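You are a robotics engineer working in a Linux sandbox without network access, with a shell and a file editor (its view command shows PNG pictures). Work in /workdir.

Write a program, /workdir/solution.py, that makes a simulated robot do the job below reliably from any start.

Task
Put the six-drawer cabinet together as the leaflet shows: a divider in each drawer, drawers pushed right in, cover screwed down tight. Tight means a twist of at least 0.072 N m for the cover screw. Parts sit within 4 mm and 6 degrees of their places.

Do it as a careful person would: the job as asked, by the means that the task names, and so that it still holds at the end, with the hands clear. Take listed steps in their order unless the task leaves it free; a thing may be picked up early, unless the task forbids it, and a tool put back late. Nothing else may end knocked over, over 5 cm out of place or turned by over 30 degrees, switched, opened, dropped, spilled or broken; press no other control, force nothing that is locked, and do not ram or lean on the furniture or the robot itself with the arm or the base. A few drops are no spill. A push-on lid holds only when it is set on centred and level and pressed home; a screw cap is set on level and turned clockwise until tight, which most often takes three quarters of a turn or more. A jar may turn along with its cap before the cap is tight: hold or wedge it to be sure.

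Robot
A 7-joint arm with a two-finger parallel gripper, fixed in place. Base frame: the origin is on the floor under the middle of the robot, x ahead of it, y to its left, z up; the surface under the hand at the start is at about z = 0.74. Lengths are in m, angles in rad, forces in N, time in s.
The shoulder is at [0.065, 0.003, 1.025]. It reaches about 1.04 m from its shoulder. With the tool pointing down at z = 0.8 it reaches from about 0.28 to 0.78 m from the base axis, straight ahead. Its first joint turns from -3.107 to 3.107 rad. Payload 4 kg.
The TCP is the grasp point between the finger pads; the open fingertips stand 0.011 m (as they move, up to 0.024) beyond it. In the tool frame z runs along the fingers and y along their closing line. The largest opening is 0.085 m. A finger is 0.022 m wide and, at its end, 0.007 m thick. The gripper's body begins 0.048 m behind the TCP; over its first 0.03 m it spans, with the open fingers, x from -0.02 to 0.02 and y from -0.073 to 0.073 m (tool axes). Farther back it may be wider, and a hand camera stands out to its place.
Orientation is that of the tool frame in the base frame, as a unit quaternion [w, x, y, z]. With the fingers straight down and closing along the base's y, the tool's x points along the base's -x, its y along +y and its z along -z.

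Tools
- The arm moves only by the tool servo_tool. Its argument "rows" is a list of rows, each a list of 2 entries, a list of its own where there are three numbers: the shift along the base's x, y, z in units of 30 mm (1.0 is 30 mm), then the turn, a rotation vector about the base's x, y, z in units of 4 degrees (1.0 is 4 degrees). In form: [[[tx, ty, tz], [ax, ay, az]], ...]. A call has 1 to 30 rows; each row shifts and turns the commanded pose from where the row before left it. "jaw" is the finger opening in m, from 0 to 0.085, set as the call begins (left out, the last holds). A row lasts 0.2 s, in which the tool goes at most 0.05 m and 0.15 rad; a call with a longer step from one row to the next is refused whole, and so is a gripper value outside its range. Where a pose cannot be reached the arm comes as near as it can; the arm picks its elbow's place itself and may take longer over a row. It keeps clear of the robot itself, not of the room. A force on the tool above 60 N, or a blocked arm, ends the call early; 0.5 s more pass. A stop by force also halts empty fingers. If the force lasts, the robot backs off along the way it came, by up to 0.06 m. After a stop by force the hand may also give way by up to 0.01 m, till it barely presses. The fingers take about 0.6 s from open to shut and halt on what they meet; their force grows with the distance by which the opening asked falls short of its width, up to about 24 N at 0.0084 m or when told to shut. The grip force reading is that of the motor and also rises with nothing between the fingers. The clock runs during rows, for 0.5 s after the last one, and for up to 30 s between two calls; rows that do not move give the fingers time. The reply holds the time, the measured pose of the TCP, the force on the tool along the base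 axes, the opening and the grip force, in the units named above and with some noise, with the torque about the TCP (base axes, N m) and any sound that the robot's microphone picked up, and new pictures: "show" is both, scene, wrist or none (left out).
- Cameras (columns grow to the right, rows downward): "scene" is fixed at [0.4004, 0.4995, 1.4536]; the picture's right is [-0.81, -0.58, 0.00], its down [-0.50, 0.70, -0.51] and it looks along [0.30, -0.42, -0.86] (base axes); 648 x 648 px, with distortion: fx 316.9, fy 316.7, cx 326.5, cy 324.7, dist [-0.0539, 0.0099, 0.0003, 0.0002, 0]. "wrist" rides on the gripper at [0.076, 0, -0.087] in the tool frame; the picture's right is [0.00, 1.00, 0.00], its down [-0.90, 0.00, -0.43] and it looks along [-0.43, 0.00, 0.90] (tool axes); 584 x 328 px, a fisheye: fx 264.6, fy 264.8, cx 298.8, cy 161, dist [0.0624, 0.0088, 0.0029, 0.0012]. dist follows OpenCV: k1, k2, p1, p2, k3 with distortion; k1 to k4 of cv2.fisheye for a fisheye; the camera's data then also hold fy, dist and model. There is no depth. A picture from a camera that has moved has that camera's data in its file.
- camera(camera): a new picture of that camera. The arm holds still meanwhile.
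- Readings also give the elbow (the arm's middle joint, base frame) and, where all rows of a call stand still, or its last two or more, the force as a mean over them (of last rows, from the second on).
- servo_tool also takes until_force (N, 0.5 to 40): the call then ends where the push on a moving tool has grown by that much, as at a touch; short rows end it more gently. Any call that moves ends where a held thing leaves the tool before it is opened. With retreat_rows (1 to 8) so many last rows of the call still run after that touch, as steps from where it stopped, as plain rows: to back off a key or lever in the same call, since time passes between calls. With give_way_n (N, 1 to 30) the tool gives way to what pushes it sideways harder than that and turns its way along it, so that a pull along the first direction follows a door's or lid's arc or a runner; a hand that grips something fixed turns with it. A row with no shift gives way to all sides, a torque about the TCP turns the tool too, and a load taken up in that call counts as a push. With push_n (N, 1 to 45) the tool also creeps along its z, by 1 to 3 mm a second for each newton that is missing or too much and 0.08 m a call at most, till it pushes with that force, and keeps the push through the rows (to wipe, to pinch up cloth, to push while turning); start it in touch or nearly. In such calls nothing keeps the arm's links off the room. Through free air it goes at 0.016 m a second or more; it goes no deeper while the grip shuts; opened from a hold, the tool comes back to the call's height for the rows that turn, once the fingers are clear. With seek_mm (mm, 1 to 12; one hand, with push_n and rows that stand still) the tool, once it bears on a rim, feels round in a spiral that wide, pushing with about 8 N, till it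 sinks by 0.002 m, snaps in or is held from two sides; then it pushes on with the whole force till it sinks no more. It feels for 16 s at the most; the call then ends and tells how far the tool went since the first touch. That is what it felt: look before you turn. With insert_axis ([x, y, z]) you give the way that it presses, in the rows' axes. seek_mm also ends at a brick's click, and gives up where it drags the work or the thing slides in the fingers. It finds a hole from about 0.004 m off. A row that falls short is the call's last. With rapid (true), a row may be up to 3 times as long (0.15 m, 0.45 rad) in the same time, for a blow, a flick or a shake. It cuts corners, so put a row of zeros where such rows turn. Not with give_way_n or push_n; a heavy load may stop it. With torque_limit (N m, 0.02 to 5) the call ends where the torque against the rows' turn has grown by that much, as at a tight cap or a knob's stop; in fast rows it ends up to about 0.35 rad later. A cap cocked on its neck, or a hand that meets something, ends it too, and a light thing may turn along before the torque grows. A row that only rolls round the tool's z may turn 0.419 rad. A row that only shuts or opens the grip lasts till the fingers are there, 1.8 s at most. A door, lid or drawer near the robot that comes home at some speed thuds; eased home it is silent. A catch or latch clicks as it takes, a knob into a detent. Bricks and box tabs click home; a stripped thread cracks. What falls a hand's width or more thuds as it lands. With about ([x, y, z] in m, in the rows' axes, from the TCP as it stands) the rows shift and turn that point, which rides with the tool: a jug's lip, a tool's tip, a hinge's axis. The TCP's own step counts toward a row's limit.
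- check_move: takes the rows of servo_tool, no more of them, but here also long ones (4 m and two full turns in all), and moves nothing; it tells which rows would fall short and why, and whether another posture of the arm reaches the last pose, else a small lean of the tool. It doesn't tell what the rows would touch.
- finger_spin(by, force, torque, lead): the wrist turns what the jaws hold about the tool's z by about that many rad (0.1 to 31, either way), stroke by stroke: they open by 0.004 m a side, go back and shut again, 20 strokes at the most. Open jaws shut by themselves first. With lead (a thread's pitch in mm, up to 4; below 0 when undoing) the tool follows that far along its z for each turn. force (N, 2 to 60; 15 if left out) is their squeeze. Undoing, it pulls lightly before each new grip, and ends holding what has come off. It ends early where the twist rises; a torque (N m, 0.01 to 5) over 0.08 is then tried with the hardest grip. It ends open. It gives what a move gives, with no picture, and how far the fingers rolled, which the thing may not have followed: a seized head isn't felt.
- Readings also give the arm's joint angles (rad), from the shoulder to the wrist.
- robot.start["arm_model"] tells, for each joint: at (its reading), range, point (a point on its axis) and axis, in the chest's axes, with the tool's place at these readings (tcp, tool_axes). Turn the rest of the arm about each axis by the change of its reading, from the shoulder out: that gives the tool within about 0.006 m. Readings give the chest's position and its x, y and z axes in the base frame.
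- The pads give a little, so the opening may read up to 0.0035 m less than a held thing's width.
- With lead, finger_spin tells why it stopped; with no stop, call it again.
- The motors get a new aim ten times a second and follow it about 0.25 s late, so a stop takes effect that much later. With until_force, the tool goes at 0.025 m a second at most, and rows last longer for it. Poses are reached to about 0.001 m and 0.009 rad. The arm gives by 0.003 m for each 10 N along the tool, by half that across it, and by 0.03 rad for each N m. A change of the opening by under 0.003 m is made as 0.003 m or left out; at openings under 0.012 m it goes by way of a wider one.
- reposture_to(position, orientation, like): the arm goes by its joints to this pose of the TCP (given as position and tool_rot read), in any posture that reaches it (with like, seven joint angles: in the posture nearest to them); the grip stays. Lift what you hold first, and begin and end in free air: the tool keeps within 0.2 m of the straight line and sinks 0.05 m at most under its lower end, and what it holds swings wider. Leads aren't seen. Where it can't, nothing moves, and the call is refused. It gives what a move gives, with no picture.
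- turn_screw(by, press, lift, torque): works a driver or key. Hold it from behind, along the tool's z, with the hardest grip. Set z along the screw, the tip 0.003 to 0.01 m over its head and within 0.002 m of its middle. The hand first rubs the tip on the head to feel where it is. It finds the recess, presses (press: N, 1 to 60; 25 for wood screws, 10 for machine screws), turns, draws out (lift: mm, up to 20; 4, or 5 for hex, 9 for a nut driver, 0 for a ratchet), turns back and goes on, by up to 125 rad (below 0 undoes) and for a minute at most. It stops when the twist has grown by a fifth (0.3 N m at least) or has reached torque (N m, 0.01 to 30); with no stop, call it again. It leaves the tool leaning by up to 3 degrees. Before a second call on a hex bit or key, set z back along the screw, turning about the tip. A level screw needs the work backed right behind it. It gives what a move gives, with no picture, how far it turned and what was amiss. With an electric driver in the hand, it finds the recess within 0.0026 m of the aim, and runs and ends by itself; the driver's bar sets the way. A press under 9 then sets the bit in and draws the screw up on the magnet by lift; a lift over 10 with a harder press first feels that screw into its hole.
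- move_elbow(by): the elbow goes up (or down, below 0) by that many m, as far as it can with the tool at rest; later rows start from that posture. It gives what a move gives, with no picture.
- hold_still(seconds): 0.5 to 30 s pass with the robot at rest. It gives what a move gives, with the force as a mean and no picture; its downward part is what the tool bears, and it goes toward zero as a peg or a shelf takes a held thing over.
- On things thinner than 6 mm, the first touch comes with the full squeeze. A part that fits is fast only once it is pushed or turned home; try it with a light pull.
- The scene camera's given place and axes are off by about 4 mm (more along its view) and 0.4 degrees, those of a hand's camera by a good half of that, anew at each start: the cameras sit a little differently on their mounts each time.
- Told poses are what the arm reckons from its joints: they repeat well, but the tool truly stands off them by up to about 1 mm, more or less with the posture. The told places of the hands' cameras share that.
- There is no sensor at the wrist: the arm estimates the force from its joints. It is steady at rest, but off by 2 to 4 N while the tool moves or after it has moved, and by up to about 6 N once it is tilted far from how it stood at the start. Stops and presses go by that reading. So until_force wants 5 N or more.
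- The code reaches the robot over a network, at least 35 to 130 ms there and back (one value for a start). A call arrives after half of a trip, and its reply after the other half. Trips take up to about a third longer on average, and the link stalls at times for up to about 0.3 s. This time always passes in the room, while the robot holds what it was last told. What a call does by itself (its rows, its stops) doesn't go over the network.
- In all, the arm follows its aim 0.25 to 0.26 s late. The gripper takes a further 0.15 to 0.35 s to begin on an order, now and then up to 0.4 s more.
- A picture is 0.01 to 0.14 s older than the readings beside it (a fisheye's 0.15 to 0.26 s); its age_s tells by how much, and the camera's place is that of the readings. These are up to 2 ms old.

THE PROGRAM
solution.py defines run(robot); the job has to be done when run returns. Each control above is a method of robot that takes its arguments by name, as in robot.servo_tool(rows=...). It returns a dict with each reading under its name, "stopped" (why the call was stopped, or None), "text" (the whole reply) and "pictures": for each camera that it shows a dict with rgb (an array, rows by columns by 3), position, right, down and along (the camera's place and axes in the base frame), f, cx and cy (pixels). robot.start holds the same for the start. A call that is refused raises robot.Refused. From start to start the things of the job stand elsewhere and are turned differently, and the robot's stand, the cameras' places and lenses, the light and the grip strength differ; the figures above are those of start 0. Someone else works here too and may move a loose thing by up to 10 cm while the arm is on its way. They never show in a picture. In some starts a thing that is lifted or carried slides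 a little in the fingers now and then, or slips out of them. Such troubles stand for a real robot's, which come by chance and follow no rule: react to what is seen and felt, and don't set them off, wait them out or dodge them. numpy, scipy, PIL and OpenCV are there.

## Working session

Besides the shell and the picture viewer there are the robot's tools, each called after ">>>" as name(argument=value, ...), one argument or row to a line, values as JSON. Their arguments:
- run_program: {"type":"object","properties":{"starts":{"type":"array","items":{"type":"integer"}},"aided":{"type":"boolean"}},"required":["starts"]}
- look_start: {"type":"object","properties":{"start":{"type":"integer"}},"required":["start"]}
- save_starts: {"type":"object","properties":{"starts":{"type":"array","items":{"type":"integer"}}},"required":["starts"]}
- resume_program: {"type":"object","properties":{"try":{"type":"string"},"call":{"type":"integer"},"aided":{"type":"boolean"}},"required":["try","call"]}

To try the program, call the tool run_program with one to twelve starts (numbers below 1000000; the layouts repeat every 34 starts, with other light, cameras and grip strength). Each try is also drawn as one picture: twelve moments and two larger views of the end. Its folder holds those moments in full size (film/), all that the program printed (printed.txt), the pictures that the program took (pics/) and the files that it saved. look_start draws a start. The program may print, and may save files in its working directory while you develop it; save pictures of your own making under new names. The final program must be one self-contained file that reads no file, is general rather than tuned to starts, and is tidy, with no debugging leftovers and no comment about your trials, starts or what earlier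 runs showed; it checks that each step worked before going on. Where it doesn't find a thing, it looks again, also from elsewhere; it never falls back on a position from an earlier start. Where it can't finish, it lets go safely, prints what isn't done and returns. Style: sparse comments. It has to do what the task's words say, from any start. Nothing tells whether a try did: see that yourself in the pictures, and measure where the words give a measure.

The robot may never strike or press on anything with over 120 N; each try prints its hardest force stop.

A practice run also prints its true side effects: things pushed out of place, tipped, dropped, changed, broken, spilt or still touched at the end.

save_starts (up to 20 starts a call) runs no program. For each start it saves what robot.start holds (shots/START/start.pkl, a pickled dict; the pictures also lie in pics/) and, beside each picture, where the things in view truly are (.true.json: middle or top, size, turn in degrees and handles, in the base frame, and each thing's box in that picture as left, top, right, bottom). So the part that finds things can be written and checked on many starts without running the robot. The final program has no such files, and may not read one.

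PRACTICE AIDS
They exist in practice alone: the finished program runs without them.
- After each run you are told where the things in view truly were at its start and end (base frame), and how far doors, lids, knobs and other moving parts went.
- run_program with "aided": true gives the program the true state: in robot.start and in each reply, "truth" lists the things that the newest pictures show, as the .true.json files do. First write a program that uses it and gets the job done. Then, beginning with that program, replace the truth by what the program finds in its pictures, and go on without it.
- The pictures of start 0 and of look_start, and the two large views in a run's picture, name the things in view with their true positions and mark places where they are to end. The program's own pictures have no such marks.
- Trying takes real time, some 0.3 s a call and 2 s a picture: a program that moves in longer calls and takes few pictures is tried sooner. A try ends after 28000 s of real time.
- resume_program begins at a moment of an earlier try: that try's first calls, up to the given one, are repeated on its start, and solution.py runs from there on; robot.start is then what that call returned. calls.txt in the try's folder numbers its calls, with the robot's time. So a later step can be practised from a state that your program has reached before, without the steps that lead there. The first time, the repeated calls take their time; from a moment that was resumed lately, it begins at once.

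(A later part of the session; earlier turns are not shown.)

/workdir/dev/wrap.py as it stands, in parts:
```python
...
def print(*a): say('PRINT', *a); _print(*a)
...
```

```bash
cd /workdir && cat src/b_arm.py; ls runs | tail -30; ls runs/053_start64 | head; cat dev/pv.py
```

```text
# ---------------------------------------------------------------- the arm

class Kinematics:
    def __init__(self, start):
        model, chest = start['arm_model'], np.array(start['chest axes'], float).T
        self.range = np.array(model['range'])
        self.points = np.array(model['point']) @ chest.T + start['chest position']
        self.axes = unit(np.array(model['axis']) @ chest.T)
        self.tool = pose(chest @ model['tcp'] + start['chest position'], chest @ np.array(model['tool_axes']).T)
        self.shoulder = np.r_[self.points[0, :2], self.points[1, 2]]
        self.hand = np.linalg.norm(self.tool[:3, 3] - self.points[5])
        self.span = np.linalg.norm(self.points[[3, 5]] - [self.shoulder, self.points[3]], axis=1).sum()

    def polar(self, p):
        d = p[:2] - self.shoulder[:2]
        return np.hypot(*d), np.arctan2(d[1], d[0])

    def spare(self, T):
        """How much farther the arm could stretch at this pose."""
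        return self.span - np.linalg.norm(T[:3, 3] - self.hand * T[:3, 2] - self.shoulder)

    def joints(self, T):
        """Joint angles for a pose, with the elbow up."""
        wrist = T[:3, 3] - self.hand * T[:3, 2]
        radius, bearing = self.polar(wrist)
        upper = np.linalg.norm(self.points[3] - self.shoulder)
        fore = self.span - upper
        d = min(np.linalg.norm(wrist - self.shoulder), self.span - 1e-4)
        elbow = np.arccos(np.clip((d * d - upper ** 2 - fore ** 2) / (2 * upper * fore), -1, 1))
        lift = np.arctan2(radius, wrist[2] - self.shoulder[2])
        lift -= np.arctan2(fore * np.sin(elbow), upper + fore * np.cos(elbow))
        R = inv(turn(z=bearing) @ turn(y=lift + elbow)) @ T @ turn(z=np.pi)
        return np.array([bearing, lift, 0, elbow, -np.arctan2(R[1, 2], R[0, 2]),
                         np.arccos(np.clip(R[2, 2], -1, 1)), -np.arctan2(R[2, 1], -R[2, 0])])

    def winding(self, T):
        """How far the tool is turned about its own axis, counted on beyond a half turn."""
        q = self.joints(T)
        back = np.pi * np.round(q[4] / np.pi) * (q[5] < 0.5)
        return q[0] + (q[4] - back) * np.cos(q[5]) + wrap(q[6] + back)

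    def strain(self, T):
        """Grows from zero as a pose nears the arm's limits; over 1 it is hardly within reach."""
        q = self.joints(T)
        margin = np.minimum(q - self.range[:, 0], self.range[:, 1] - q)
        return max(0, 1 - (self.spare(T) - 0.008) / 0.03, 1 - margin[[1, 3, 5]].min() / 0.25, 1.1 - margin[6] / 0.6,
                   1.5 - q[5] / 0.35, (abs(q[4]) - 1.4) / 0.6)


def lean_and_yaw(T):
    """A tool's orientation as a yaw from DOWN and a lean that follows it."""
    axis = np.cross(-UP, T[:3, 2])
    lean = unit(axis) * np.arctan2(np.linalg.norm(axis), -T[2, 2])
    return lean, yaw_of(turn(*-lean) @ T @ DOWN)


def tool_pose(at, yaw, lean=(0, 0, 0)):
    return pose(at) @ turn(*lean) @ turn(z=yaw) @ DOWN


class Arm:
    def __init__(self, robot):
        self.robot, self.kin, self.path = robot, Kinematics(robot.start), []
        self.note(robot.start)

    def note(self, reply, aim=None, free=False):
        """Takes in a reply. Rows go on from the commanded pose, which the measured one scatters about."""
        w, x, y, z = reply['tool_rot']
        self.tool = pose(reply['position'], Rotation.from_quat([x, y, z, w]).as_matrix())
        if aim is None or reply['stopped'] or gap(aim, self.tool)[0] > 6 * MM or gap(aim, self.tool)[1] > 3 * DEG:
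            self.aim, self.readings = self.tool, 1
        elif not free:
            self.aim = aim
        else:
            self.readings = min(self.readings + 1, 6)
            self.aim = nudge(aim, step_to(aim, self.tool) / self.readings, aim)
        self.joints, self.force = np.array(reply['joint angles']), np.array(reply['force'])
        self.width, self.stopped, self.reply = reply['width'], reply['stopped'], reply
        return reply

    def between(self, A, B, pace, spin):
        """Poses on the way from A to B; the wrist turns the way that its last joint allows."""
        (lean_a, yaw_a), (lean_b, yaw_b) = lean_and_yaw(A), lean_and_yaw(B)
        sweep = wrap(yaw_b - yaw_a)
        if abs(sweep) > 0.3:
            needed = self.kin.winding(B) - self.kin.winding(A)
            if gap(A, self.aim)[1] < DEG:
                needed -= 2 * np.pi * np.round((self.joints[6] - self.kin.joints(A)[6]) / (2 * np.pi))
            sweep = needed + wrap(sweep - needed)
        count = int(max(np.linalg.norm(B[:3, 3] - A[:3, 3]) / pace,
                        np.hypot(sweep, np.linalg.norm(lean_b - lean_a)) / spin)) + 1
        return [tool_pose(A[:3, 3] + t * (B[:3, 3] - A[:3, 3]), yaw_a + t * sweep, lean_a + t * (lean_b - lean_a))
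                for t in np.arange(1, count + 1) / count]

    def move(self, *goals, pace=0.04, spin=0.11, rest=0, show='none', **options):
        """Goes through the poses in straight lines; False if the arm was stopped on the way."""
        path = [self.aim]
        for goal in goals:
            path += self.between(path[-1], goal, pace, spin)
        self.path = path = path + path[-1:] * rest
        rows = [[((B[:3, 3] - A[:3, 3]) / 0.03).tolist(), (rotvec(B @ inv(A)) / (4 * DEG)).tolist()]
                for A, B in zip(path, path[1:])]
        for i in range(0, len(rows), 30):
            reply = self.robot.servo_tool(rows=rows[i:i + 30], show=show if i + 30 >= len(rows) else 'none', **options)
            end = path[min(i + 30, len(rows))]
            self.note(reply, None if 'push_n' in options else end, bool(goals) and 'until_force' not in options)
            if not self.stopped and (gap(end, self.tool)[0] > 8 * MM or gap(end, self.tool)[1] > 4 * DEG):
                self.stopped = 'it fell short'
            if self.stopped:
                return False
        return True

    def way_back(self):
        """The last few poses that the tool has passed, the latest first."""
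        passed = np.argmin([np.dot(gap(T, self.tool), (1, 0.2)) for T in self.path])
        return self.path[max(0, passed - 4):passed][::-1]

    def settle(self, goal, points, tolerance):
        """The joints move in small jumps: eases the pose on till points that ride with the tool stand near their aims."""
        for _ in range(10):
            if np.linalg.norm((apply(goal, points) - apply(self.tool, points))[:, :2], axis=1).max() < tolerance:
                break
            self.move(nudge(self.aim, 0.3 * step_to(self.tool, goal), self.aim))

    def reposture(self, T):
        x, y, z, w = Rotation.from_matrix(T[:3, :3]).as_quat().tolist()
        self.note(self.robot.reposture_to(position=T[:3, 3].tolist(), orientation=[w, x, y, z],
                                          like=self.kin.joints(T).tolist()))

    def open(self, width, show='none'):
        return self.note(self.robot.servo_tool(rows=[[[0, 0, 0], [0, 0, 0]]], jaw=float(width), show=show), self.aim)

    def within_reach(self, T):
        """The pose, drawn toward the shoulder as far as the arm needs."""
        while self.kin.polar(T[:3, 3])[0] > 0.2 and (self.kin.spare(T) < 0.012
                                                     or self.kin.joints(T)[5] > self.kin.range[5, 1] - 0.08):
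            T = pose(0.004 * unit((self.kin.shoulder - T[:3, 3]) * [1, 1, 0])) @ T
        return T

    def route(self, goal, rise):
        """Poses that lead up, round the shoulder and over to the goal; rise tells how far a pose is too low."""
        def raised(T):
            return self.within_reach(shift(z=max(0, rise(T))) @ T)

        above = [raised(self.aim), raised(goal)]
        (radius_a, bearing_a), (radius_b, bearing_b) = (self.kin.polar(T[:3, 3]) for T in above)
        steps = self.between(*above, 0.03, 0.1)
        for i, T in enumerate(steps[:-1], 1):
            t = i / len(steps)
            radius = radius_a + t * (radius_b - radius_a)
            radius -= max(0, radius - 0.55) * min(1, abs(bearing_b - bearing_a) / 0.6) * np.sin(np.pi * t)
            bearing = bearing_a + t * (bearing_b - bearing_a)
            T[:2, 3] = self.kin.shoulder[:2] + radius * np.array([np.cos(bearing), np.sin(bearing)])
        return above[:1] + [raised(T) for T in steps] + [goal]
049_start36
049_start40
049_start41
049_start42
049_start43
049_start44
049_start49
049_start50
049_start51
050_start35
051_start121
051_start126
051_start22
051_start25
051_start35
051_start55
052_start35
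052_start55
053_start52
053_start53
053_start56
053_start57
053_start58
053_start59
053_start60
053_start61
053_start62
053_start63
053_start64
053_start66
calls.txt
film
film.png
pics
printed.txt
solution.py
# pv.py run a b [cols] [scale] : wrist pictures by number -> v/a.png
import cv2,glob,numpy as np,re,json,sys
n=lambda p:int(re.findall(r'(\d+)_wrist',p)[0])
P=[p for p in sorted(glob.glob('runs/%s/pics/*_wrist.png'%sys.argv[1]),key=n) if int(sys.argv[2])<=n(p)<=int(sys.argv[3])][:24]
c=int(sys.argv[4]) if len(sys.argv)>4 else 3; s=float(sys.argv[5]) if len(sys.argv)>5 else 1
ims=[]
for p in P:
    im=cv2.resize(cv2.imread(p),None,fx=s,fy=s,interpolation=cv2.INTER_AREA if s<1 else cv2.INTER_CUBIC); j=json.load(open(p[:-3]+'json'))
    cv2.putText(im,'%d z%.3f'%(n(p),j['position'][2]),(5,20),0,0.6,(0,255,255),2); ims.append(im)
while len(ims)%c: ims.append(0*ims[0])
cv2.imwrite('v/a.png',np.vstack([np.hstack(ims[i:i+c]) for i in range(0,len(ims),c)]))
```

```bash
cd /workdir && cat runs/053_start66/printed.txt | head -30; ls runs/053_start66/pics | tail -5; ls runs/053_start66/film; tail -150 runs/053_start66/calls.txt | cut -c1-150
```

```text
The cabinet is assembled.
602_wrist.png
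609_wrist.json
609_wrist.png
610_wrist.json
610_wrist.png
00_0s.png
01_50s.png
02_116s.png
03_177s.png
04_250s.png
05_350s.png
06_554s.png
07_770s.png
08_1010s.png
09_1251s.png
10_1597s.png
11_1804s.png
409 1010.7 s servo_tool
410 1017.3 s servo_tool
411 1021.2 s servo_tool
412 1027.5 s servo_tool
413 1029.0 s servo_tool
414 1030.4 s servo_tool
415 1031.1 s servo_tool
416 1031.8 s servo_tool
417 1032.6 s servo_tool
418 1033.3 s servo_tool
419 1034.3 s servo_tool
420 1094.7 s finger_spin
421 1096.1 s servo_tool
422 1102.7 s servo_tool
423 1106.6 s servo_tool
424 1112.9 s servo_tool
425 1114.4 s servo_tool
426 1115.8 s servo_tool
427 1116.7 s servo_tool
428 1186.9 s finger_spin
429 1187.8 s servo_tool
430 1194.4 s servo_tool
431 1198.4 s servo_tool
432 1204.6 s servo_tool
433 1206.1 s servo_tool
434 1207.5 s servo_tool
435 1208.2 s servo_tool
436 1209.0 s servo_tool
437 1209.7 s servo_tool
438 1210.5 s servo_tool
439 1211.2 s servo_tool
440 1211.9 s servo_tool
441 1213.1 s servo_tool
442 1250.7 s finger_spin
443 1252.2 s servo_tool
444 1258.8 s servo_tool
445 1259.5 s servo_tool
446 1265.8 s servo_tool
447 1267.3 s servo_tool
448 1268.6 s servo_tool
449 1269.6 s servo_tool
450 1270.3 s servo_tool
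451 1271.1 s servo_tool
452 1271.8 s servo_tool
453 1272.8 s servo_tool
454 1310.5 s finger_spin
455 1311.9 s servo_tool
456 1315.7 s servo_tool
457 1322.3 s servo_tool
458 1324.8 s servo_tool
459 1331.6 s servo_tool
460 1333.4 s servo_tool
461 1335.8 s servo_tool
462 1338.1 s servo_tool
463 1340.3 s servo_tool
464 1342.4 s servo_tool
465 1344.4 s servo_tool
466 1346.5 s servo_tool
467 1348.5 s servo_tool
468 1350.5 s servo_tool
469 1352.4 s servo_tool
470 1365.7 s servo_tool
471 1372.3 s servo_tool
472 1375.2 s servo_tool
473 1382.9 s servo_tool
474 1387.8 s servo_tool
475 1394.4 s servo_tool
476 1396.0 s servo_tool
477 1424.9 s servo_tool
478 1426.4 s servo_tool
479 1427.9 s servo_tool
480 1429.8 s servo_tool
481 1430.6 s servo_tool
482 1431.3 s servo_tool
483 1432.3 s servo_tool
484 1433.6 s servo_tool
485 1434.8 s servo_tool
486 1436.4 s servo_tool
487 1439.3 s servo_tool
488 1441.7 s servo_tool
489 1443.4 s servo_tool
490 1444.6 s servo_tool
491 1446.3 s servo_tool
492 1466.5 s servo_tool
493 1468.0 s servo_tool
494 1469.9 s servo_tool
495 1470.9 s servo_tool
496 1472.0 s servo_tool
497 1473.7 s servo_tool
498 1474.8 s servo_tool
499 1476.4 s servo_tool
500 1479.5 s servo_tool
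501 1481.7 s servo_tool
502 1483.5 s servo_tool
503 1484.8 s servo_tool
504 1486.6 s servo_tool
505 1492.1 s servo_tool
506 1493.4 s servo_tool
507 1495.3 s servo_tool
508 1496.1 s servo_tool
509 1497.1 s servo_tool
510 1498.2 s servo_tool
511 1499.8 s servo_tool
512 1506.0 s servo_tool
513 1507.9 s servo_tool
514 1510.4 s servo_tool
515 1511.3 s servo_tool
516 1512.6 s servo_tool
517 1513.3 s servo_tool
518 1514.1 s servo_tool
519 1514.8 s servo_tool
520 1515.6 s servo_tool
521 1518.3 s servo_tool
522 1519.3 s servo_tool
523 1520.4 s servo_tool
524 1524.1 s servo_tool
525 1530.4 s servo_tool
526 1531.9 s servo_tool
527 1533.2 s servo_tool
528 1534.0 s servo_tool
529 1534.7 s servo_tool
530 1535.9 s servo_tool
531 1597.2 s finger_spin
532 1598.2 s servo_tool
533 1604.7 s servo_tool
534 1608.6 s servo_tool
535 1614.9 s servo_tool
536 1616.4 s servo_tool
537 1617.8 s servo_tool
538 1618.7 s servo_tool
539 1619.7 s servo_tool
540 1686.4 s finger_spin
541 1687.3 s servo_tool
542 1693.9 s servo_tool
543 1697.8 s servo_tool
544 1704.1 s servo_tool
545 1705.6 s servo_tool
546 1706.9 s servo_tool
547 1707.7 s servo_tool
548 1743.1 s finger_spin
549 1744.5 s servo_tool
550 1751.1 s servo_tool
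551 1751.8 s servo_tool
552 1758.1 s servo_tool
553 1759.6 s servo_tool
554 1760.9 s servo_tool
555 1762.1 s servo_tool
556 1798.9 s finger_spin
557 1799.9 s servo_tool
558 1804.2 s servo_tool
```

View /workdir/runs/053_start66/film.png

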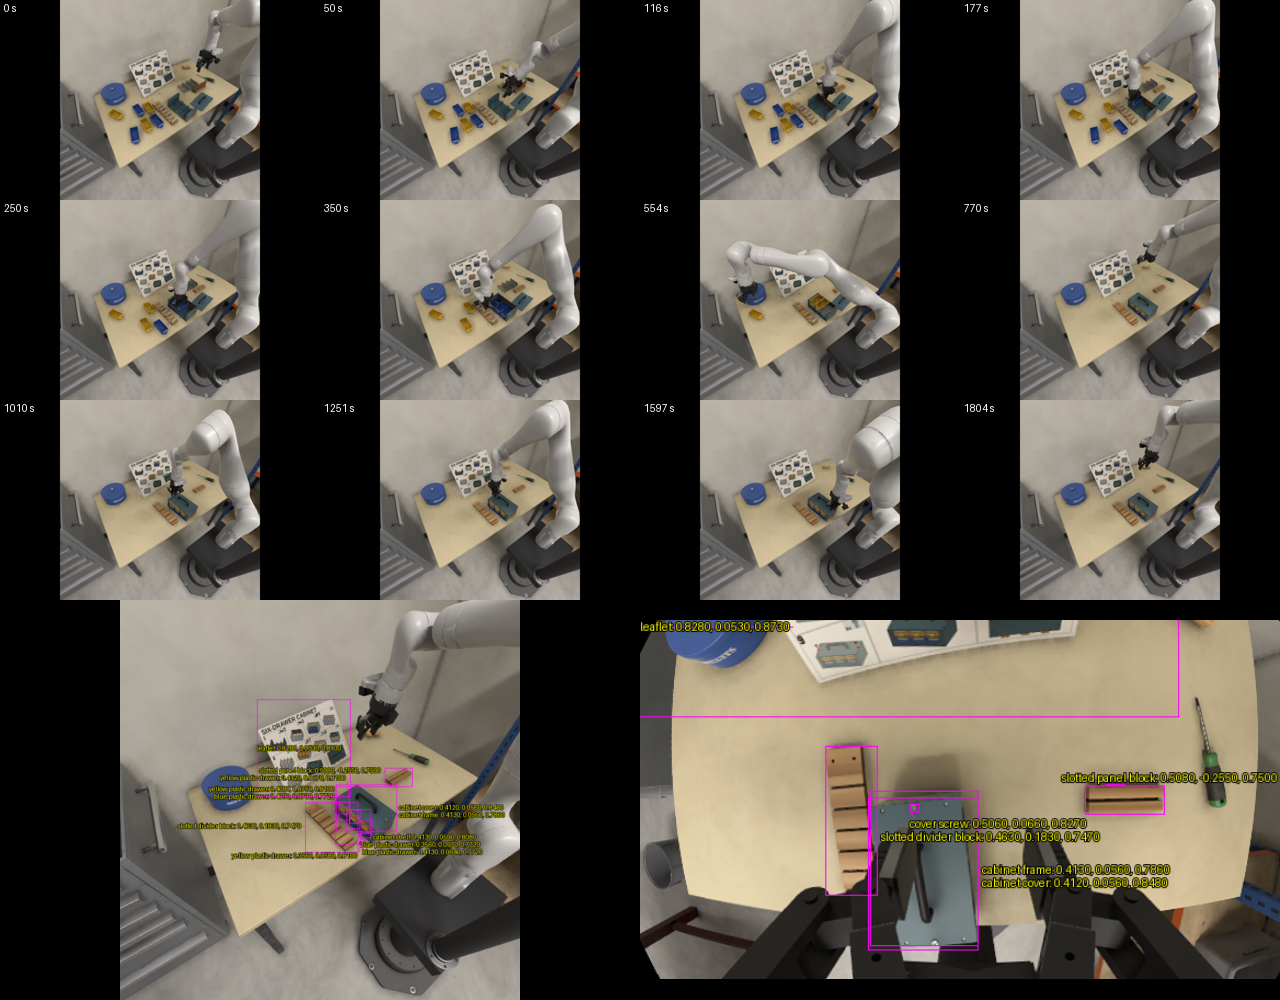

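```bash
cd /workdir && python - <<'E'
import cv2,numpy as np
fs=['06_554s','07_770s','08_1010s','09_1251s','10_1597s','11_1804s']
ims=[]
for f in fs:
    im=cv2.imread('runs/053_start66/film/%s.png'%f); print(im.shape)
    h=im.shape[0]; s=h/648
    c=im[int(230*s):int(450*s),int(260*s):int(520*s)]
    c=cv2.resize(c,(520,440),interpolation=cv2.INTER_CUBIC); cv2.putText(c,f,(5,20),0,0.6,(0,255,255),2); ims.append(c)
cv2.imwrite('v/a.png',np.vstack([np.hstack(ims[:3]),np.hstack(ims[3:])]))
E
sed -n 295,410p runs/053_start66/calls.txt | awk '{printf "%s:%s ", $1,$2} END{print ""}'; ls runs/053_start66/pics/*wrist.png | sed 's/.*\///;s/_wrist.png//' | tr '\n' ' '
```

```text
(400, 640, 3)
(400, 640, 3)
(400, 640, 3)
(400, 640, 3)
(400, 640, 3)
(400, 640, 3)
295:706.2 296:708.1 297:715.1 298:717.5 299:718.8 300:720.7 301:721.9 302:723.7 303:730.2 304:732.2 305:737.7 306:738.7 307:740.2 308:741.2 309:742.2 310:743.1 311:744.3 312:746.0 313:751.1 314:757.6 315:760.2 316:767.1 317:768.3 318:770.5 319:772.8 320:775.0 321:777.1 322:779.1 323:781.3 324:783.2 325:785.2 326:787.2 327:800.8 328:807.4 329:810.3 330:823.8 331:825.4 332:827.3 333:828.1 334:829.0 335:830.7 336:832.0 337:833.6 338:836.3 339:838.7 340:840.4 341:841.6 342:843.4 343:852.8 344:854.3 345:856.3 346:857.0 347:858.0 348:859.7 349:860.8 350:862.4 351:864.9 352:867.1 353:868.8 354:870.0 355:871.7 356:878.8 357:882.8 358:884.0 359:886.0 360:886.8 361:887.5 362:888.3 363:889.0 364:889.8 365:890.7 366:891.9 367:893.5 368:898.8 369:900.9 370:903.2 371:904.2 372:905.4 373:906.2 374:906.9 375:907.7 376:908.4 377:909.1 378:909.9 379:910.6 380:913.1 381:914.0 382:914.8 383:915.5 384:917.3 385:918.2 386:920.0 387:920.9 388:922.7 389:923.6 390:924.4 391:926.4 392:927.3 393:928.5 394:932.2 395:938.5 396:940.0 397:941.3 398:942.0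 399:942.9 400:943.6 401:944.4 402:945.1 403:945.9 404:946.6 405:947.4 406:948.1 407:949.1 408:1009.8 409:1010.7 410:1017.3 
000 003 004 005 007 008 009 011 012 013 015 016 018 019 021 024 025 029 032 035 038 040 049 050 052 053 055 059 060 061 063 066 069 070 076 078 082 083 087 088 089 091 092 093 094 095 096 098 099 103 105 106 114 116 119 121 124 126 128 131 133 134 138 140 143 144 148 150 151 157 159 161 162 165 168 169 172 174 176 177 181 183 184 187 190 192 193 195 196 200 202 203 206 208 211 212 215 217 218 226 228 231 232 235 237 239 242 244 247 250 251 252 254 255 256 257 258 259 260 263 266 268 272 273 276 279 280 287 289 292 293 297 299 300 303 305 307 308 311 313 315 318 320 322 323 326 328 329 332 335 337 338 340 342 345 349 350 353 355 357 358 360 362 363 365 366 367 368 369 370 371 372 373 375 376 379 383 385 389 390 392 396 398 403 405 407 414 416 419 443 444 461 462 474 475 483 484 498 499 509 512 514 515 516 517 518 519 520 521 522 523 524 526 528 531 533 535 540 542 546 547 550 554 556 560 561 563 566 568 571 580 581 591 592 601 602 609 610 
```

```bash
cd /workdir && python - <<'E'
import cv2,numpy as np
fs=['06_554s','07_770s','08_1010s','09_1251s','10_1597s','11_1804s']
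ims=[]
for f in fs:
    im=cv2.imread('runs/053_start66/film/%s.png'%f)
    c=im[130:290,270:470]
    c=cv2.resize(c,(600,480),interpolation=cv2.INTER_CUBIC); cv2.putText(c,f,(5,20),0,0.6,(0,255,255),2); ims.append(c)
cv2.imwrite('v/b.png',np.vstack([np.hstack(ims[:3]),np.hstack(ims[3:])]))
E
python dev/pv.py 053_start66 345 419 4 0.75
```

```text
(no output)
```

View /workdir/v/b.png

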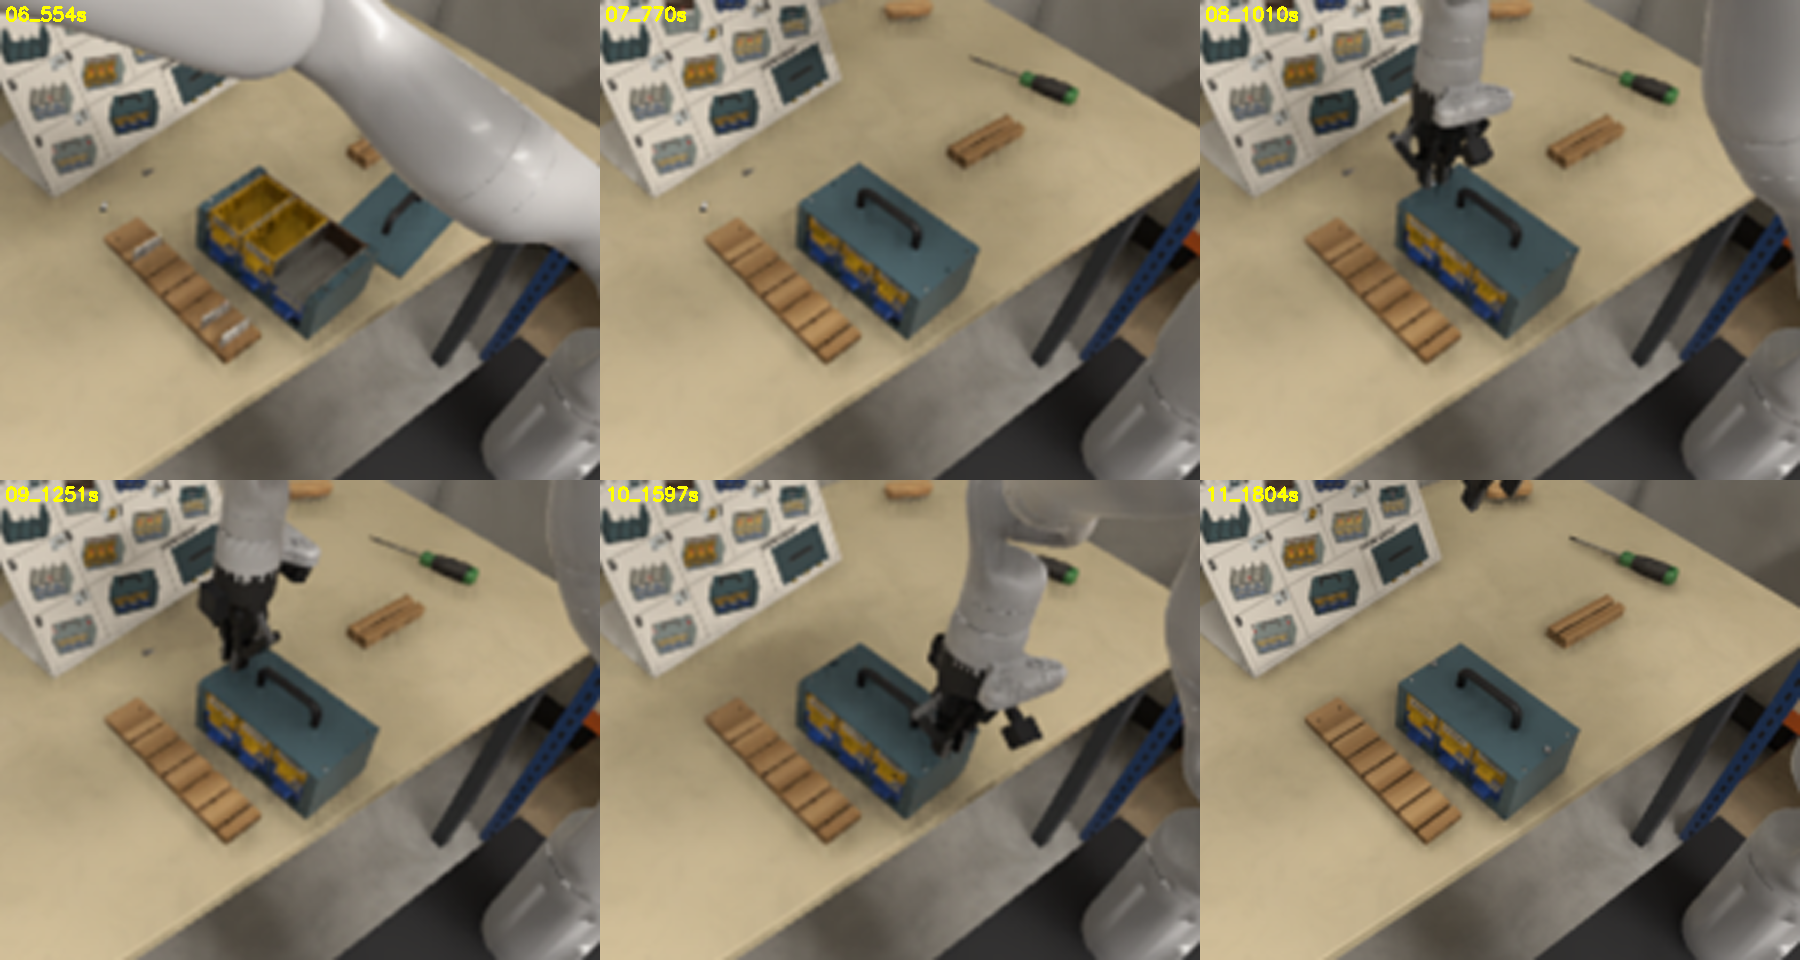

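View /workdir/v/a.png

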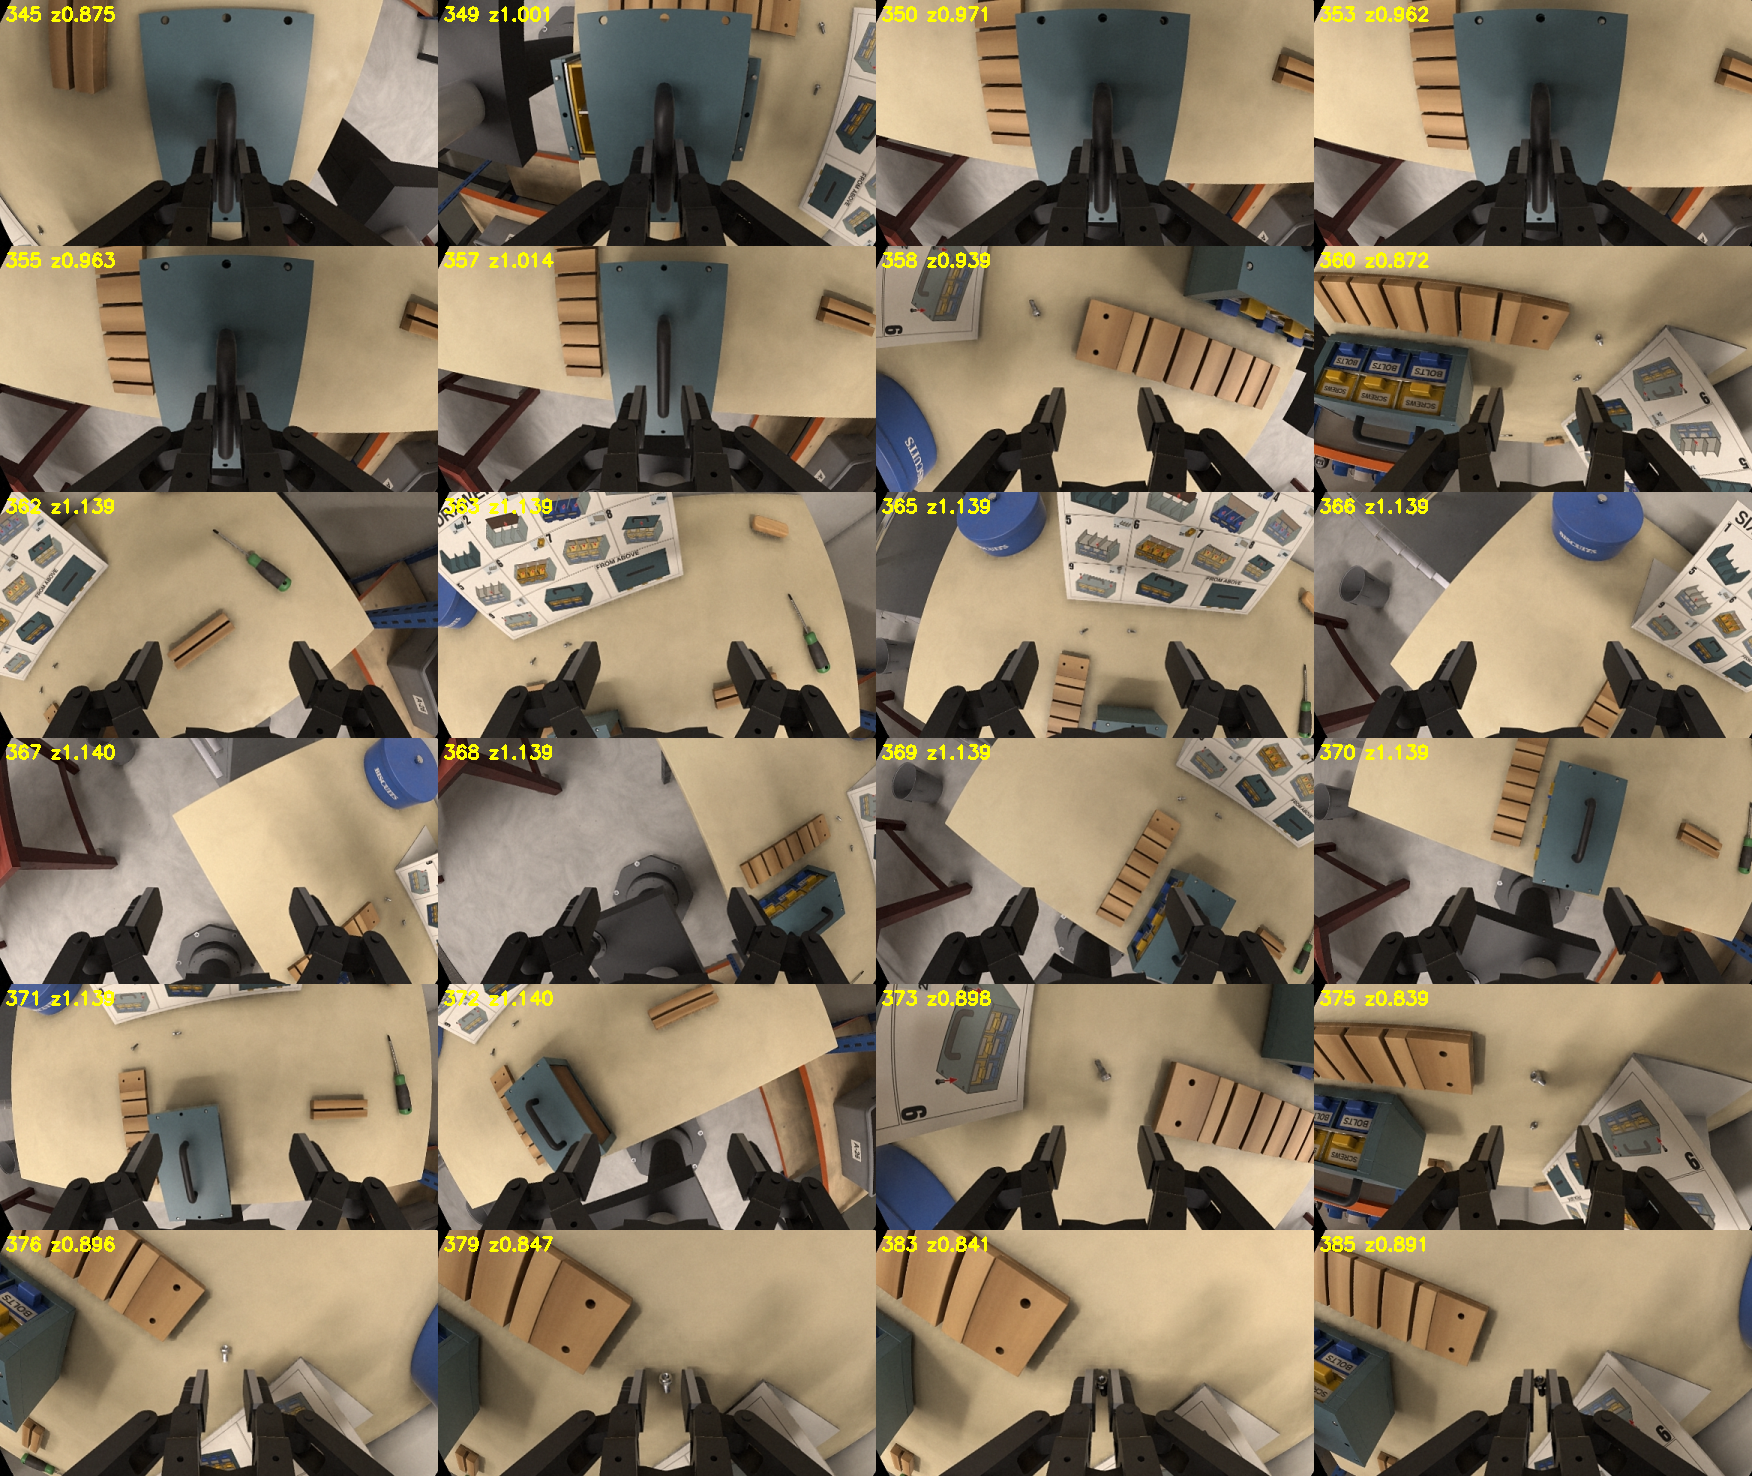

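```bash
cd /workdir && cat dev/off.py; cat dev/fv.py | head -30; cat dev/rel.py; cat src/c_parts.py
```

```text
# offline Job from a logged snapshot: J=job(run, call)
exec(open('/workdir/dev/lv.py').read())
_w=open('/workdir/dev/wrap.py').read(); exec(_w[_w.index('def unsnap'):_w.index('_sv2 =')])
class Fake:
    Refused=KeyError
    def __init__(s,n): s.start=pickle.load(open(f'/workdir/shots/{n%34}/start.pkl','rb'))
def scans():
    c=[k for k in sorted(PIC) if PIC[k][1]>0.08 and PIC[k][0]['position'][2]>1.1]; out=[]
    for k in c:
        if out and len(out[-1])<10 and k-out[-1][-1]<4: out[-1].append(k)
        else: out.append([k])
    return [o for o in out if len(o)==10]
def job(run,call):
    load(run); S=[e for e in LOG if e[0]=='snap' and e[1]<=call][-1][2]
    J=unsnap(Fake(int(run.split('start')[1])),S); sc=[o for o in scans() if o[0]<=call][-1]
    J.plan=Plan([view(c,None,J.mount) for c in sc],J.height,J.tone); J.clutter=J.plan.clutter(J.parts); return J
# fv.py run scale cols box(x0,y0,x1,y1|auto|full) idx...   overlay logged fits (cN = plain picture of call N)
exec(open('/workdir/dev/lib.py').read())
def load(run):
    global LOG,PIC
    import os
    d=glob.glob(f'/workdir/runs/*{run}')[-1] if not os.path.isdir(run) else run
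    LOG=pickle.load(open(d+'/log.pkl','rb')); PIC={e[1]:(e[2],e[3],d) for e in LOG if e[0]=='view'}
def view(call,cam=None,mount=MOUNT):
    p,w,d=PIC[call]; p=dict(p); f=sorted(glob.glob(d+'/pics/*_wrist.png'),key=lambda x:int(x.split('/')[-1].split('_')[0])); calls=sorted(PIC)
    best=[x for x in f if np.allclose(json.load(open(x[:-3]+'json'))['position'],p['position'],atol=6e-5)] if len(f)!=len(calls)+1 else [f[calls.index(call)+1]]
    p['rgb']=cv2.imread(best[0])[:,:,::-1].copy(); v=mkview(p,w,mount); v.call=call
    if cam is not None: v.camera=cam
    return v
class O:
    def __init__(s,n,T): s.shape=globals()[n]; s.pose=T
def args(i):
    _,call,n,T,vs,doubt,pivot,oth,r=LOG[i]
    if isinstance(n,str): sh=globals()[n]
    else: sh=copy.copy(FRAME); sh.boxes,sh.points,sh.tangents=n
    return sh,T,[view(*v) for v in vs],doubt,pivot,[O(*o) for o in oth],r
def draw(v,items,box,sc,text='',others=()):
    x0,y0,x1,y1=box; im=v.image[y0:y1,x0:x1,::-1]; im=(im/np.percentile(im,99))**0.7
    im=cv2.resize(np.clip(im*255,0,255).astype(np.uint8),None,fx=sc,fy=sc,interpolation=cv2.INTER_CUBIC)
    for sh,T in items:
        e=Edges(v,sh,T,others,2); e.match(0.7); m=e.weights*np.exp(-np.linalg.norm(e.found-e.pixels,axis=1)**2)
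        for u,k in zip(e.pixels,m): cv2.circle(im,tuple(np.round(((u-[x0,y0]+0.5)*sc-0.5)*16).astype(int)),14,(0,255,0) if k>.4 else (0,0,255),-1,cv2.LINE_AA,4)
    cv2.putText(im,text,(5,18),0,0.6,(0,0,255),2); return im
def sheet(ims,cols,out='/workdir/v/a.png'):
    while len(ims)%cols: ims.append(np.zeros_like(ims[0]))
    cv2.imwrite(out,np.vstack([np.hstack(ims[i:i+cols]) for i in range(0,len(ims),cols)]))
# rel.py : paste 'truly, at the end' text on stdin -> places in the frame
import sys,re,numpy as np
for line in sys.stdin:
    T=[(n.strip(),np.array(eval(p)),float(a)) for n,p,a in re.findall(r'([a-z ]+) middle (\[.*?\]), turned (\S+)',line)]
    if not T: continue
    F=[t for t in T if 'frame' in t[0]][0]; a=np.radians(np.mean([F[2]+(t[2]-F[2]+90)%180-90 for t in T if 'drawer' in t[0] or 'cabinet' in t[0]])); R=np.array([[np.cos(a),np.sin(a)],[-np.sin(a),np.cos(a)]])
    print(line[:3],' '.join('%s(%.0f,%.1f)'%(n[0],*(R@(p-F[1])[:2]*1e3+[0,6.8])) for n,p,_ in T if 'drawer' in n))


# ---------------------------------------------------------------- the parts (mm, origin at the middle of the foot)

BAYS = (-0.057, 0.0, 0.057)
DRAWER_HOME, OVERTRAVEL = -0.0003, 0.001
SLIGHT = range(-20, 21, 10)
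SLOTS = [(i - 2.5) * 34 for i in range(6)]
LANDS = [-102.6] + [y + side for y in SLOTS for side in (-2.2, 2.2)] + [102.6]

FRAME = Shape([[-100, 100, -57.8, 57.8, 4, 15.6]]
              + mirrored([[87.9, 100, -57.8, 57.8, 15.6, 88], [84.25, 87.9, -54.5, 48.5, 15.6, 49.8],
                          [27.2, 29.9, -53.75, 48.3, 15.6, 49.8]])
              + mirrored([[84.25, 87.9, 54.5, 57.8, 15.6, 88]], 'xy'),
              rings=[(x, 0, 88, 2.67) for x in (-94, 94)], hidden=mirrored([[92, 96, 38, 42, 88, 92]], 'xy'))
COVER = Shape([[-100, 100, -58, 58, 2, 7]], rings=[(x, y, 7, 2.65) for x in (-94, 94) for y in (-40, 0, 40)],
              hidden=[[-52, 52, -6, 6, 7, 44], [-80, 80, -45, 45, 0, 2]])
SHELF = Shape([[-87, 87, -51, 51, 0, 3.5]] + mirrored([[27.2, 29.9, -51, 51, 3.5, 36.8], [84.4, 87, -51, 51, 3.5, 36.8]]))
PANEL = Shape([[-87, 87, -1.8, 1.8, 0, 71]], step=5)
STAND = Shape([[-70, 70, -19.8, 19.8, 0, 5]] + mirrored([[-70, 70, 2.2, 19.8, 5, 20]], 'y'))
DRAWER = Shape([[-26, 26, -50, 50, 0, 3.3], [-11, 11, -63, -50, 4, 13.5]] + mirrored([[23.4, 26, -50, 50, 3.3, 32]])
               + mirrored([[-23.4, 23.4, 47.4, 50, 3.3, 32]], 'y'), hidden=mirrored([[20.5, 23.4, 2, 4.5, 3.3, 30]], 'xy'))
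DIVIDER = Shape([[-22.5, 22.5, -1.5, 1.5, 0, 27]], step=3)
RACK = Shape([[-29.8, 29.8, -102.6, 102.6, 0, 5], [-29.8, 29.8, 102.6, 145, 0, 12.9]]
             + [[-29.8, 29.8, a, b, 5, 13.6] for a, b in zip(LANDS[::2], LANDS[1::2])])
SCREW = Turned([(2.1, 0, 13.5), (4.15, 13.5, 17.5)])
HEAD = Turned([(4.15, 0, 0)])
PADS = Lines([[(-10.9, 42.6, -22), (-10.9, 42.6, 5)], [(-6, 42.6, 11), (6, 42.6, 11)], [(11, 45.5, 7.3), (11, 48, 7.3)],
              [(11, 44.1, -22), (11, 44.1, 5)], [(11, 49.2, -22), (11, 49.2, 5)], [(11, 45.5, -26.4), (11, 48, -26.4)]])


def fingertip(width):
    """How far the fingertips stand beyond the TCP."""
    return 0.0242 - 0.05715 * (1 - np.sqrt(1 - (width / 0.1143 - 0.087) ** 2))


def finger_boxes(width):
    half, tip = width * 500, fingertip(width) / MM
    boxes = mirrored([[-11.5, 11.5, half - 0.5, half + 8, tip - 38, tip + 0.5],
                      [-14, 14, half + 2, half + 17, tip - 48, tip - 22],
                      [-20, 20, 0.6 * half, half + 30, -48, tip - 42]], 'y') + [[-22, 22, -73, 73, -80, -48]]
    return np.array(boxes).reshape(-1, 3, 2) * MM


@functools.cache
def hand(width):
    """Boxes round the fingers, the gripper's body, the camera and the wrist, and points all over them."""
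    rear = np.array([[-42, 42, -48, 48, -170, -85], [42, 102, -40, 40, -170, -78], [-56, -42, -20, 20, -140, -80],
                     [-42, 42, -42, 42, -350, -190]])
    boxes = np.concatenate([finger_boxes(width), rear.reshape(-1, 3, 2) * MM])
    spots = [[np.linspace(a, b, 2 + int((b - a) / (0.007 - 0.12 * min(0, box[2, 1])))) for a, b in box] for box in boxes]
    return boxes, np.concatenate([list(itertools.product(*axes)) for axes in spots])


def contacts(shape, T, width, margins):
    """For each margin, how many points of a shape and of the hand, at pose T in its frame, are that near the other."""
    boxes, points = hand(width)
    points = apply(T, points)
    points = points[inside(np.c_[shape.low, shape.high][None], points, 0.015)]
    edges = apply(inv(T), shape.skin) if len(points) else points
    return np.array([inside(shape.boxes, points, margin).sum() + inside(boxes, edges, margin).sum() for margin in margins])


class Grip:
    """A pinch: the fingertips' pose in a part's frame, the thickness there, and what speaks against it."""

    def __init__(self, tip, width, cost, sort=None):
        self.width, self.opening, self.cost, self.sort = width, min(width + 0.015, 0.085), cost, sort
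        self.pose = tip @ shift(z=-fingertip(width))

    def suits(self, place, floor):
        """Whether the hand comes from above and clears the floor when the part has this pose."""
        T = place @ self.pose
        return T[2, 2] < -0.4 and (hand(self.width)[1] @ T[2, :3]).min() + T[2, 3] > floor - 0.7 * MM


def grips(at, yaws, thick, leans=(0,), cost=0.0):
    """Pinches from above with the fingertips at a point (mm), leaning about the closing line."""
    return [Grip(flat(*np.array(at) * MM, yaw * DEG) @ turn(y=lean * DEG) @ DOWN, thick * MM, cost + abs(lean) / 25)
            for yaw in yaws for lean in leans]


def off_middle(z, thick, offset):
    """Pinches on a long part, moved toward one end so that the camera has that end in sight."""
    return [grips((side * offset(lean), 0, z), [90 + side * 90], thick, [lean])[0] for side in (-1, 1) for lean in SLIGHT]


def screw_pinches():
    """Grips on a lying screw, across it or aslant. A leaning pad's edge has to pass under the middle of what it meets."""
    head, tip = apply(LYING, [(0, 0, 0.0155), (0, 0, 0)])
    found = []
    for heading, lean, inset in itertools.product(range(0, 360, 15), (0, 8, 15, 22, 30, 38), np.array([3, 5, 8, 11]) * MM):
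        frame, slope = flat(*head[:2], 0.0003, heading * DEG), np.tan(lean * DEG)
        along, aside, _ = apply(inv(frame), tip)
        if inset * slope < 0.0024 and (abs(aside) < MM or (inset + along) * slope < 0.0012):
            pad = inv(LYING) @ frame @ shift(-inset, 0.4 * aside) @ turn(y=-lean * DEG) @ shift(0.011) @ DOWN
            cost = lean / 80 + 15 * abs(aside) + 0.001 / inset
            found += [Grip(pad @ turn(z=back * np.pi), 0.0085 + 0.6 * abs(aside), cost, (heading, back)) for back in (0, 1)]
    return found


@functools.cache
def pinches(kind):
    """Grips from all round across each of a kind's bars: deep, shallow, or with the tips flush with a far face."""
    if kind.shape is SCREW:
        return screw_pinches()
    found = []
    for bar, (axis, box) in enumerate(kind.bars):
        box = np.reshape(box, (3, 2)) * MM
        across, *plane = np.roll(np.eye(3), -'xyz'.index(axis), 0)
        half, plane = np.ptp(box, axis=1) / 2, np.array(plane)
        face = np.array(list(itertools.product(np.arange(-29, 30, 2) / 30, repeat=2))) @ (plane * half)
        for angle in range(0, 360, 15):
            z = np.array([np.cos(angle * DEG), np.sin(angle * DEG)]) @ plane
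            x = np.cross(across, z)
            for side in np.linspace(-1, 1, 11) * max((face @ x).max(), 0.018):
                strip = face[np.abs(face @ x - side) < 0.0105] @ z
                if not len(strip):
                    continue
                flush = [(abs(n) @ half - 0.0003 - side * (n @ x) - 0.011 * abs(n @ x)) / (n @ z)
                         for n in np.r_[plane, -plane] if n @ z > 0.3]
                for depth in {round(min(d, strip.min() + 0.016), 4) for d in flush + [1, strip.min() + 0.007]}:
                    area = np.sum(strip < depth) * np.prod(plane @ half) / (15 * MM) ** 2
                    tip = pose(box.mean(1) + side * x + depth * z, np.c_[x, across, z])
                    lever = np.linalg.norm(plane @ (tip[:3, 3] - kind.shape.centre))
                    for back in (0, 1) if area > 3 else ():
                        cost = 1.2 / np.sqrt(area) + kind.heft * lever
                        found.append(Grip(tip @ turn(z=back * np.pi), 2 * half @ across, cost, (bar, angle, back)))
    return [grip for grip in found
            if not any(contacts(kind.shape, grip.pose, width, [0]) for width in (grip.opening, grip.width + 0.0015))]


def resting(shape, *turns, sunk=0.0):
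    """The shape after each of these turns (degrees about x and y), on the level z = 0 with its centre over the origin."""
    turns = [turn(x * DEG, y * DEG) for x, y in turns]
    return [shift(*-apply(R, shape.centre)[:2], -apply(R, shape.corners)[:, 2].min() - sunk) @ R for R in turns]


class Kind:
    """What a part looks like from above, how it is held to fit it, where else it can be pinched, and how it can rest.

    The stances come in ranks, the proper one first; those that are sunk stand in a slot of the holder.
    """

    def __init__(self, shape, colour, levels=(), holds=(), bars=(), stances=None, even=True, holder=None, heft=6):
        self.shape, self.colour, self.levels, self.grips, self.bars = shape, colour, levels, holds, bars
        self.even, self.holder, self.heft = even, holder, heft
        self.foot = shape.boxes[0] if shape is DRAWER else np.c_[shape.low, shape.high]
        self.stances = stances or [[np.eye(4)]]


def drawer_kind(colour):
    bars = [('x', [-26, 26, -50, 50, 0, 32]), ('z', [-26, 26, -50, 50, 0, 32]), ('x', [-11, 11, -63, -50, 4, 13.5])]
    bars += [('x', wall) for wall in mirrored([[23.4, 26, -50, 50, 0, 32]])]
    bars += [('y', wall) for wall in mirrored([[-26, 26, 47.4, 50, 0, 32]], 'y')]
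    return Kind(DRAWER, colour, (0.003, 0.028), grips((0, -48.7, 18), (0, 180), 2.6), bars,
                [[np.eye(4)], resting(DRAWER, (0, 90), (0, -90), (-90, 0)), resting(DRAWER, (180, 0))], even=False)


LYING = shift(-0.0087, 0, 0.0021) @ turn(y=81 * DEG)
KINDS = {
    'frame': Kind(FRAME, 'teal', (0.015, 0.045), bars=[('x', [-29.9, 29.9, -40, 40, 15.6, 49.8])], even=False, heft=40),
    'cover': Kind(COVER, 'teal', (0.005,), off_middle(26, 12, lambda lean: 8 - 0.4 * lean),
                  [('y', [-50, 50, -6, 6, 20, 44]), ('z', [-100, 100, -58, 58, 2, 7])], heft=15),
    'blue drawer': drawer_kind('blue'),
    'yellow drawer': drawer_kind('yellow'),
    'rack': Kind(RACK, 'wood', (0.003, 0.015), even=False),
    'stand': Kind(STAND, 'wood', (0.003, 0.015)),
    'shelf': Kind(SHELF, 'grey', (0.003, 0.015), grips((0, 0, 15), (90, 270), 59.8, SLIGHT[:-1]),
                  [('x', [a, b, -51, 51, 0, 36.8])
                   for a, b in ((-29.9, 29.9), (27.2, 29.9), (-29.9, -27.2), (84.4, 87), (-87, -84.4))],
                  [[np.eye(4)], resting(SHELF, (90, 0), (-90, 0)), resting(SHELF, (180, 0))], heft=12),
    'back panel': Kind(PANEL, 'wood', (), off_middle(48, 3.6, lambda lean: max(0, 22 + 2.1 * lean)),
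                       [(axis, [-87, 87, -1.8, 1.8, 0, 71]) for axis in 'yz'],
                       [resting(PANEL, (0, 0), (180, 0), sunk=0.014), resting(PANEL, (0, 90), (0, -90), sunk=0.014),
                        resting(PANEL, (90, 0), (-90, 0))], holder='stand', heft=12),
    'divider': Kind(DIVIDER, 'grey', (), grips((0, 0, 13), (0, 180), 3),
                    [(axis, [-22.5, 22.5, -1.5, 1.5, 0, 27]) for axis in 'xyz'],
                    [resting(DIVIDER, (0, 0), (180, 0), sunk=0.0055), resting(DIVIDER, (90, 0), (-90, 0))], holder='rack'),
    # A lying screw is taken by its head between the pads' corners, which leaves its tip free.
    'screw': Kind(SCREW, 'grey', (), grips((0, 0, 12.5), range(0, 360, 30), 8.5) + grips((-6.7, 0, 10.6), [0], 8.5, [-18])
                  + grips((0, 0, 12.5), range(0, 360, 45), 8.5, (-15, 15), 0.7), stances=[[LYING]]),
}
SEATS = {'stand': [shift(z=0.005)], 'rack': [shift(0, y * MM, 0.005) for y in SLOTS]}
TOPS = {'stand': 0.02, 'rack': 0.0136, 'cover': 0.007}


class Part:
    def __init__(self, name, place=np.eye(4), base=None):
        self.name, self.kind, self.shape, self.pose = name, KINDS[name], KINDS[name].shape, place
        self.base, self.load = None, []
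        self.fallen, self.misses, self.tries = False, 0, []
        self.rest_on(base)

    def move_to(self, place):
        for part in self.load:
            part.move_to(place @ inv(self.pose) @ part.pose)
        self.pose = place

    def rest_on(self, base):
        if self.base:
            self.base.load.remove(self)
        self.base = base
        if base:
            base.load.append(self)

    def root(self):
        return self.base.root() if self.base else self

    def family(self):
        return [self] + [part for rider in self.load for part in rider.family()]

    def whole(self):
        shape = self.shape
        for part in self.family()[1:]:
            if part.shape is not SCREW:
                shape = shape.bearing(part.shape, inv(self.pose) @ part.pose)
        return shape

    @property
    def fitted(self):
        return self.base is not None and self.base.name not in SEATS

    @property
    def centre(self):
        return apply(self.pose, self.shape.centre)
```

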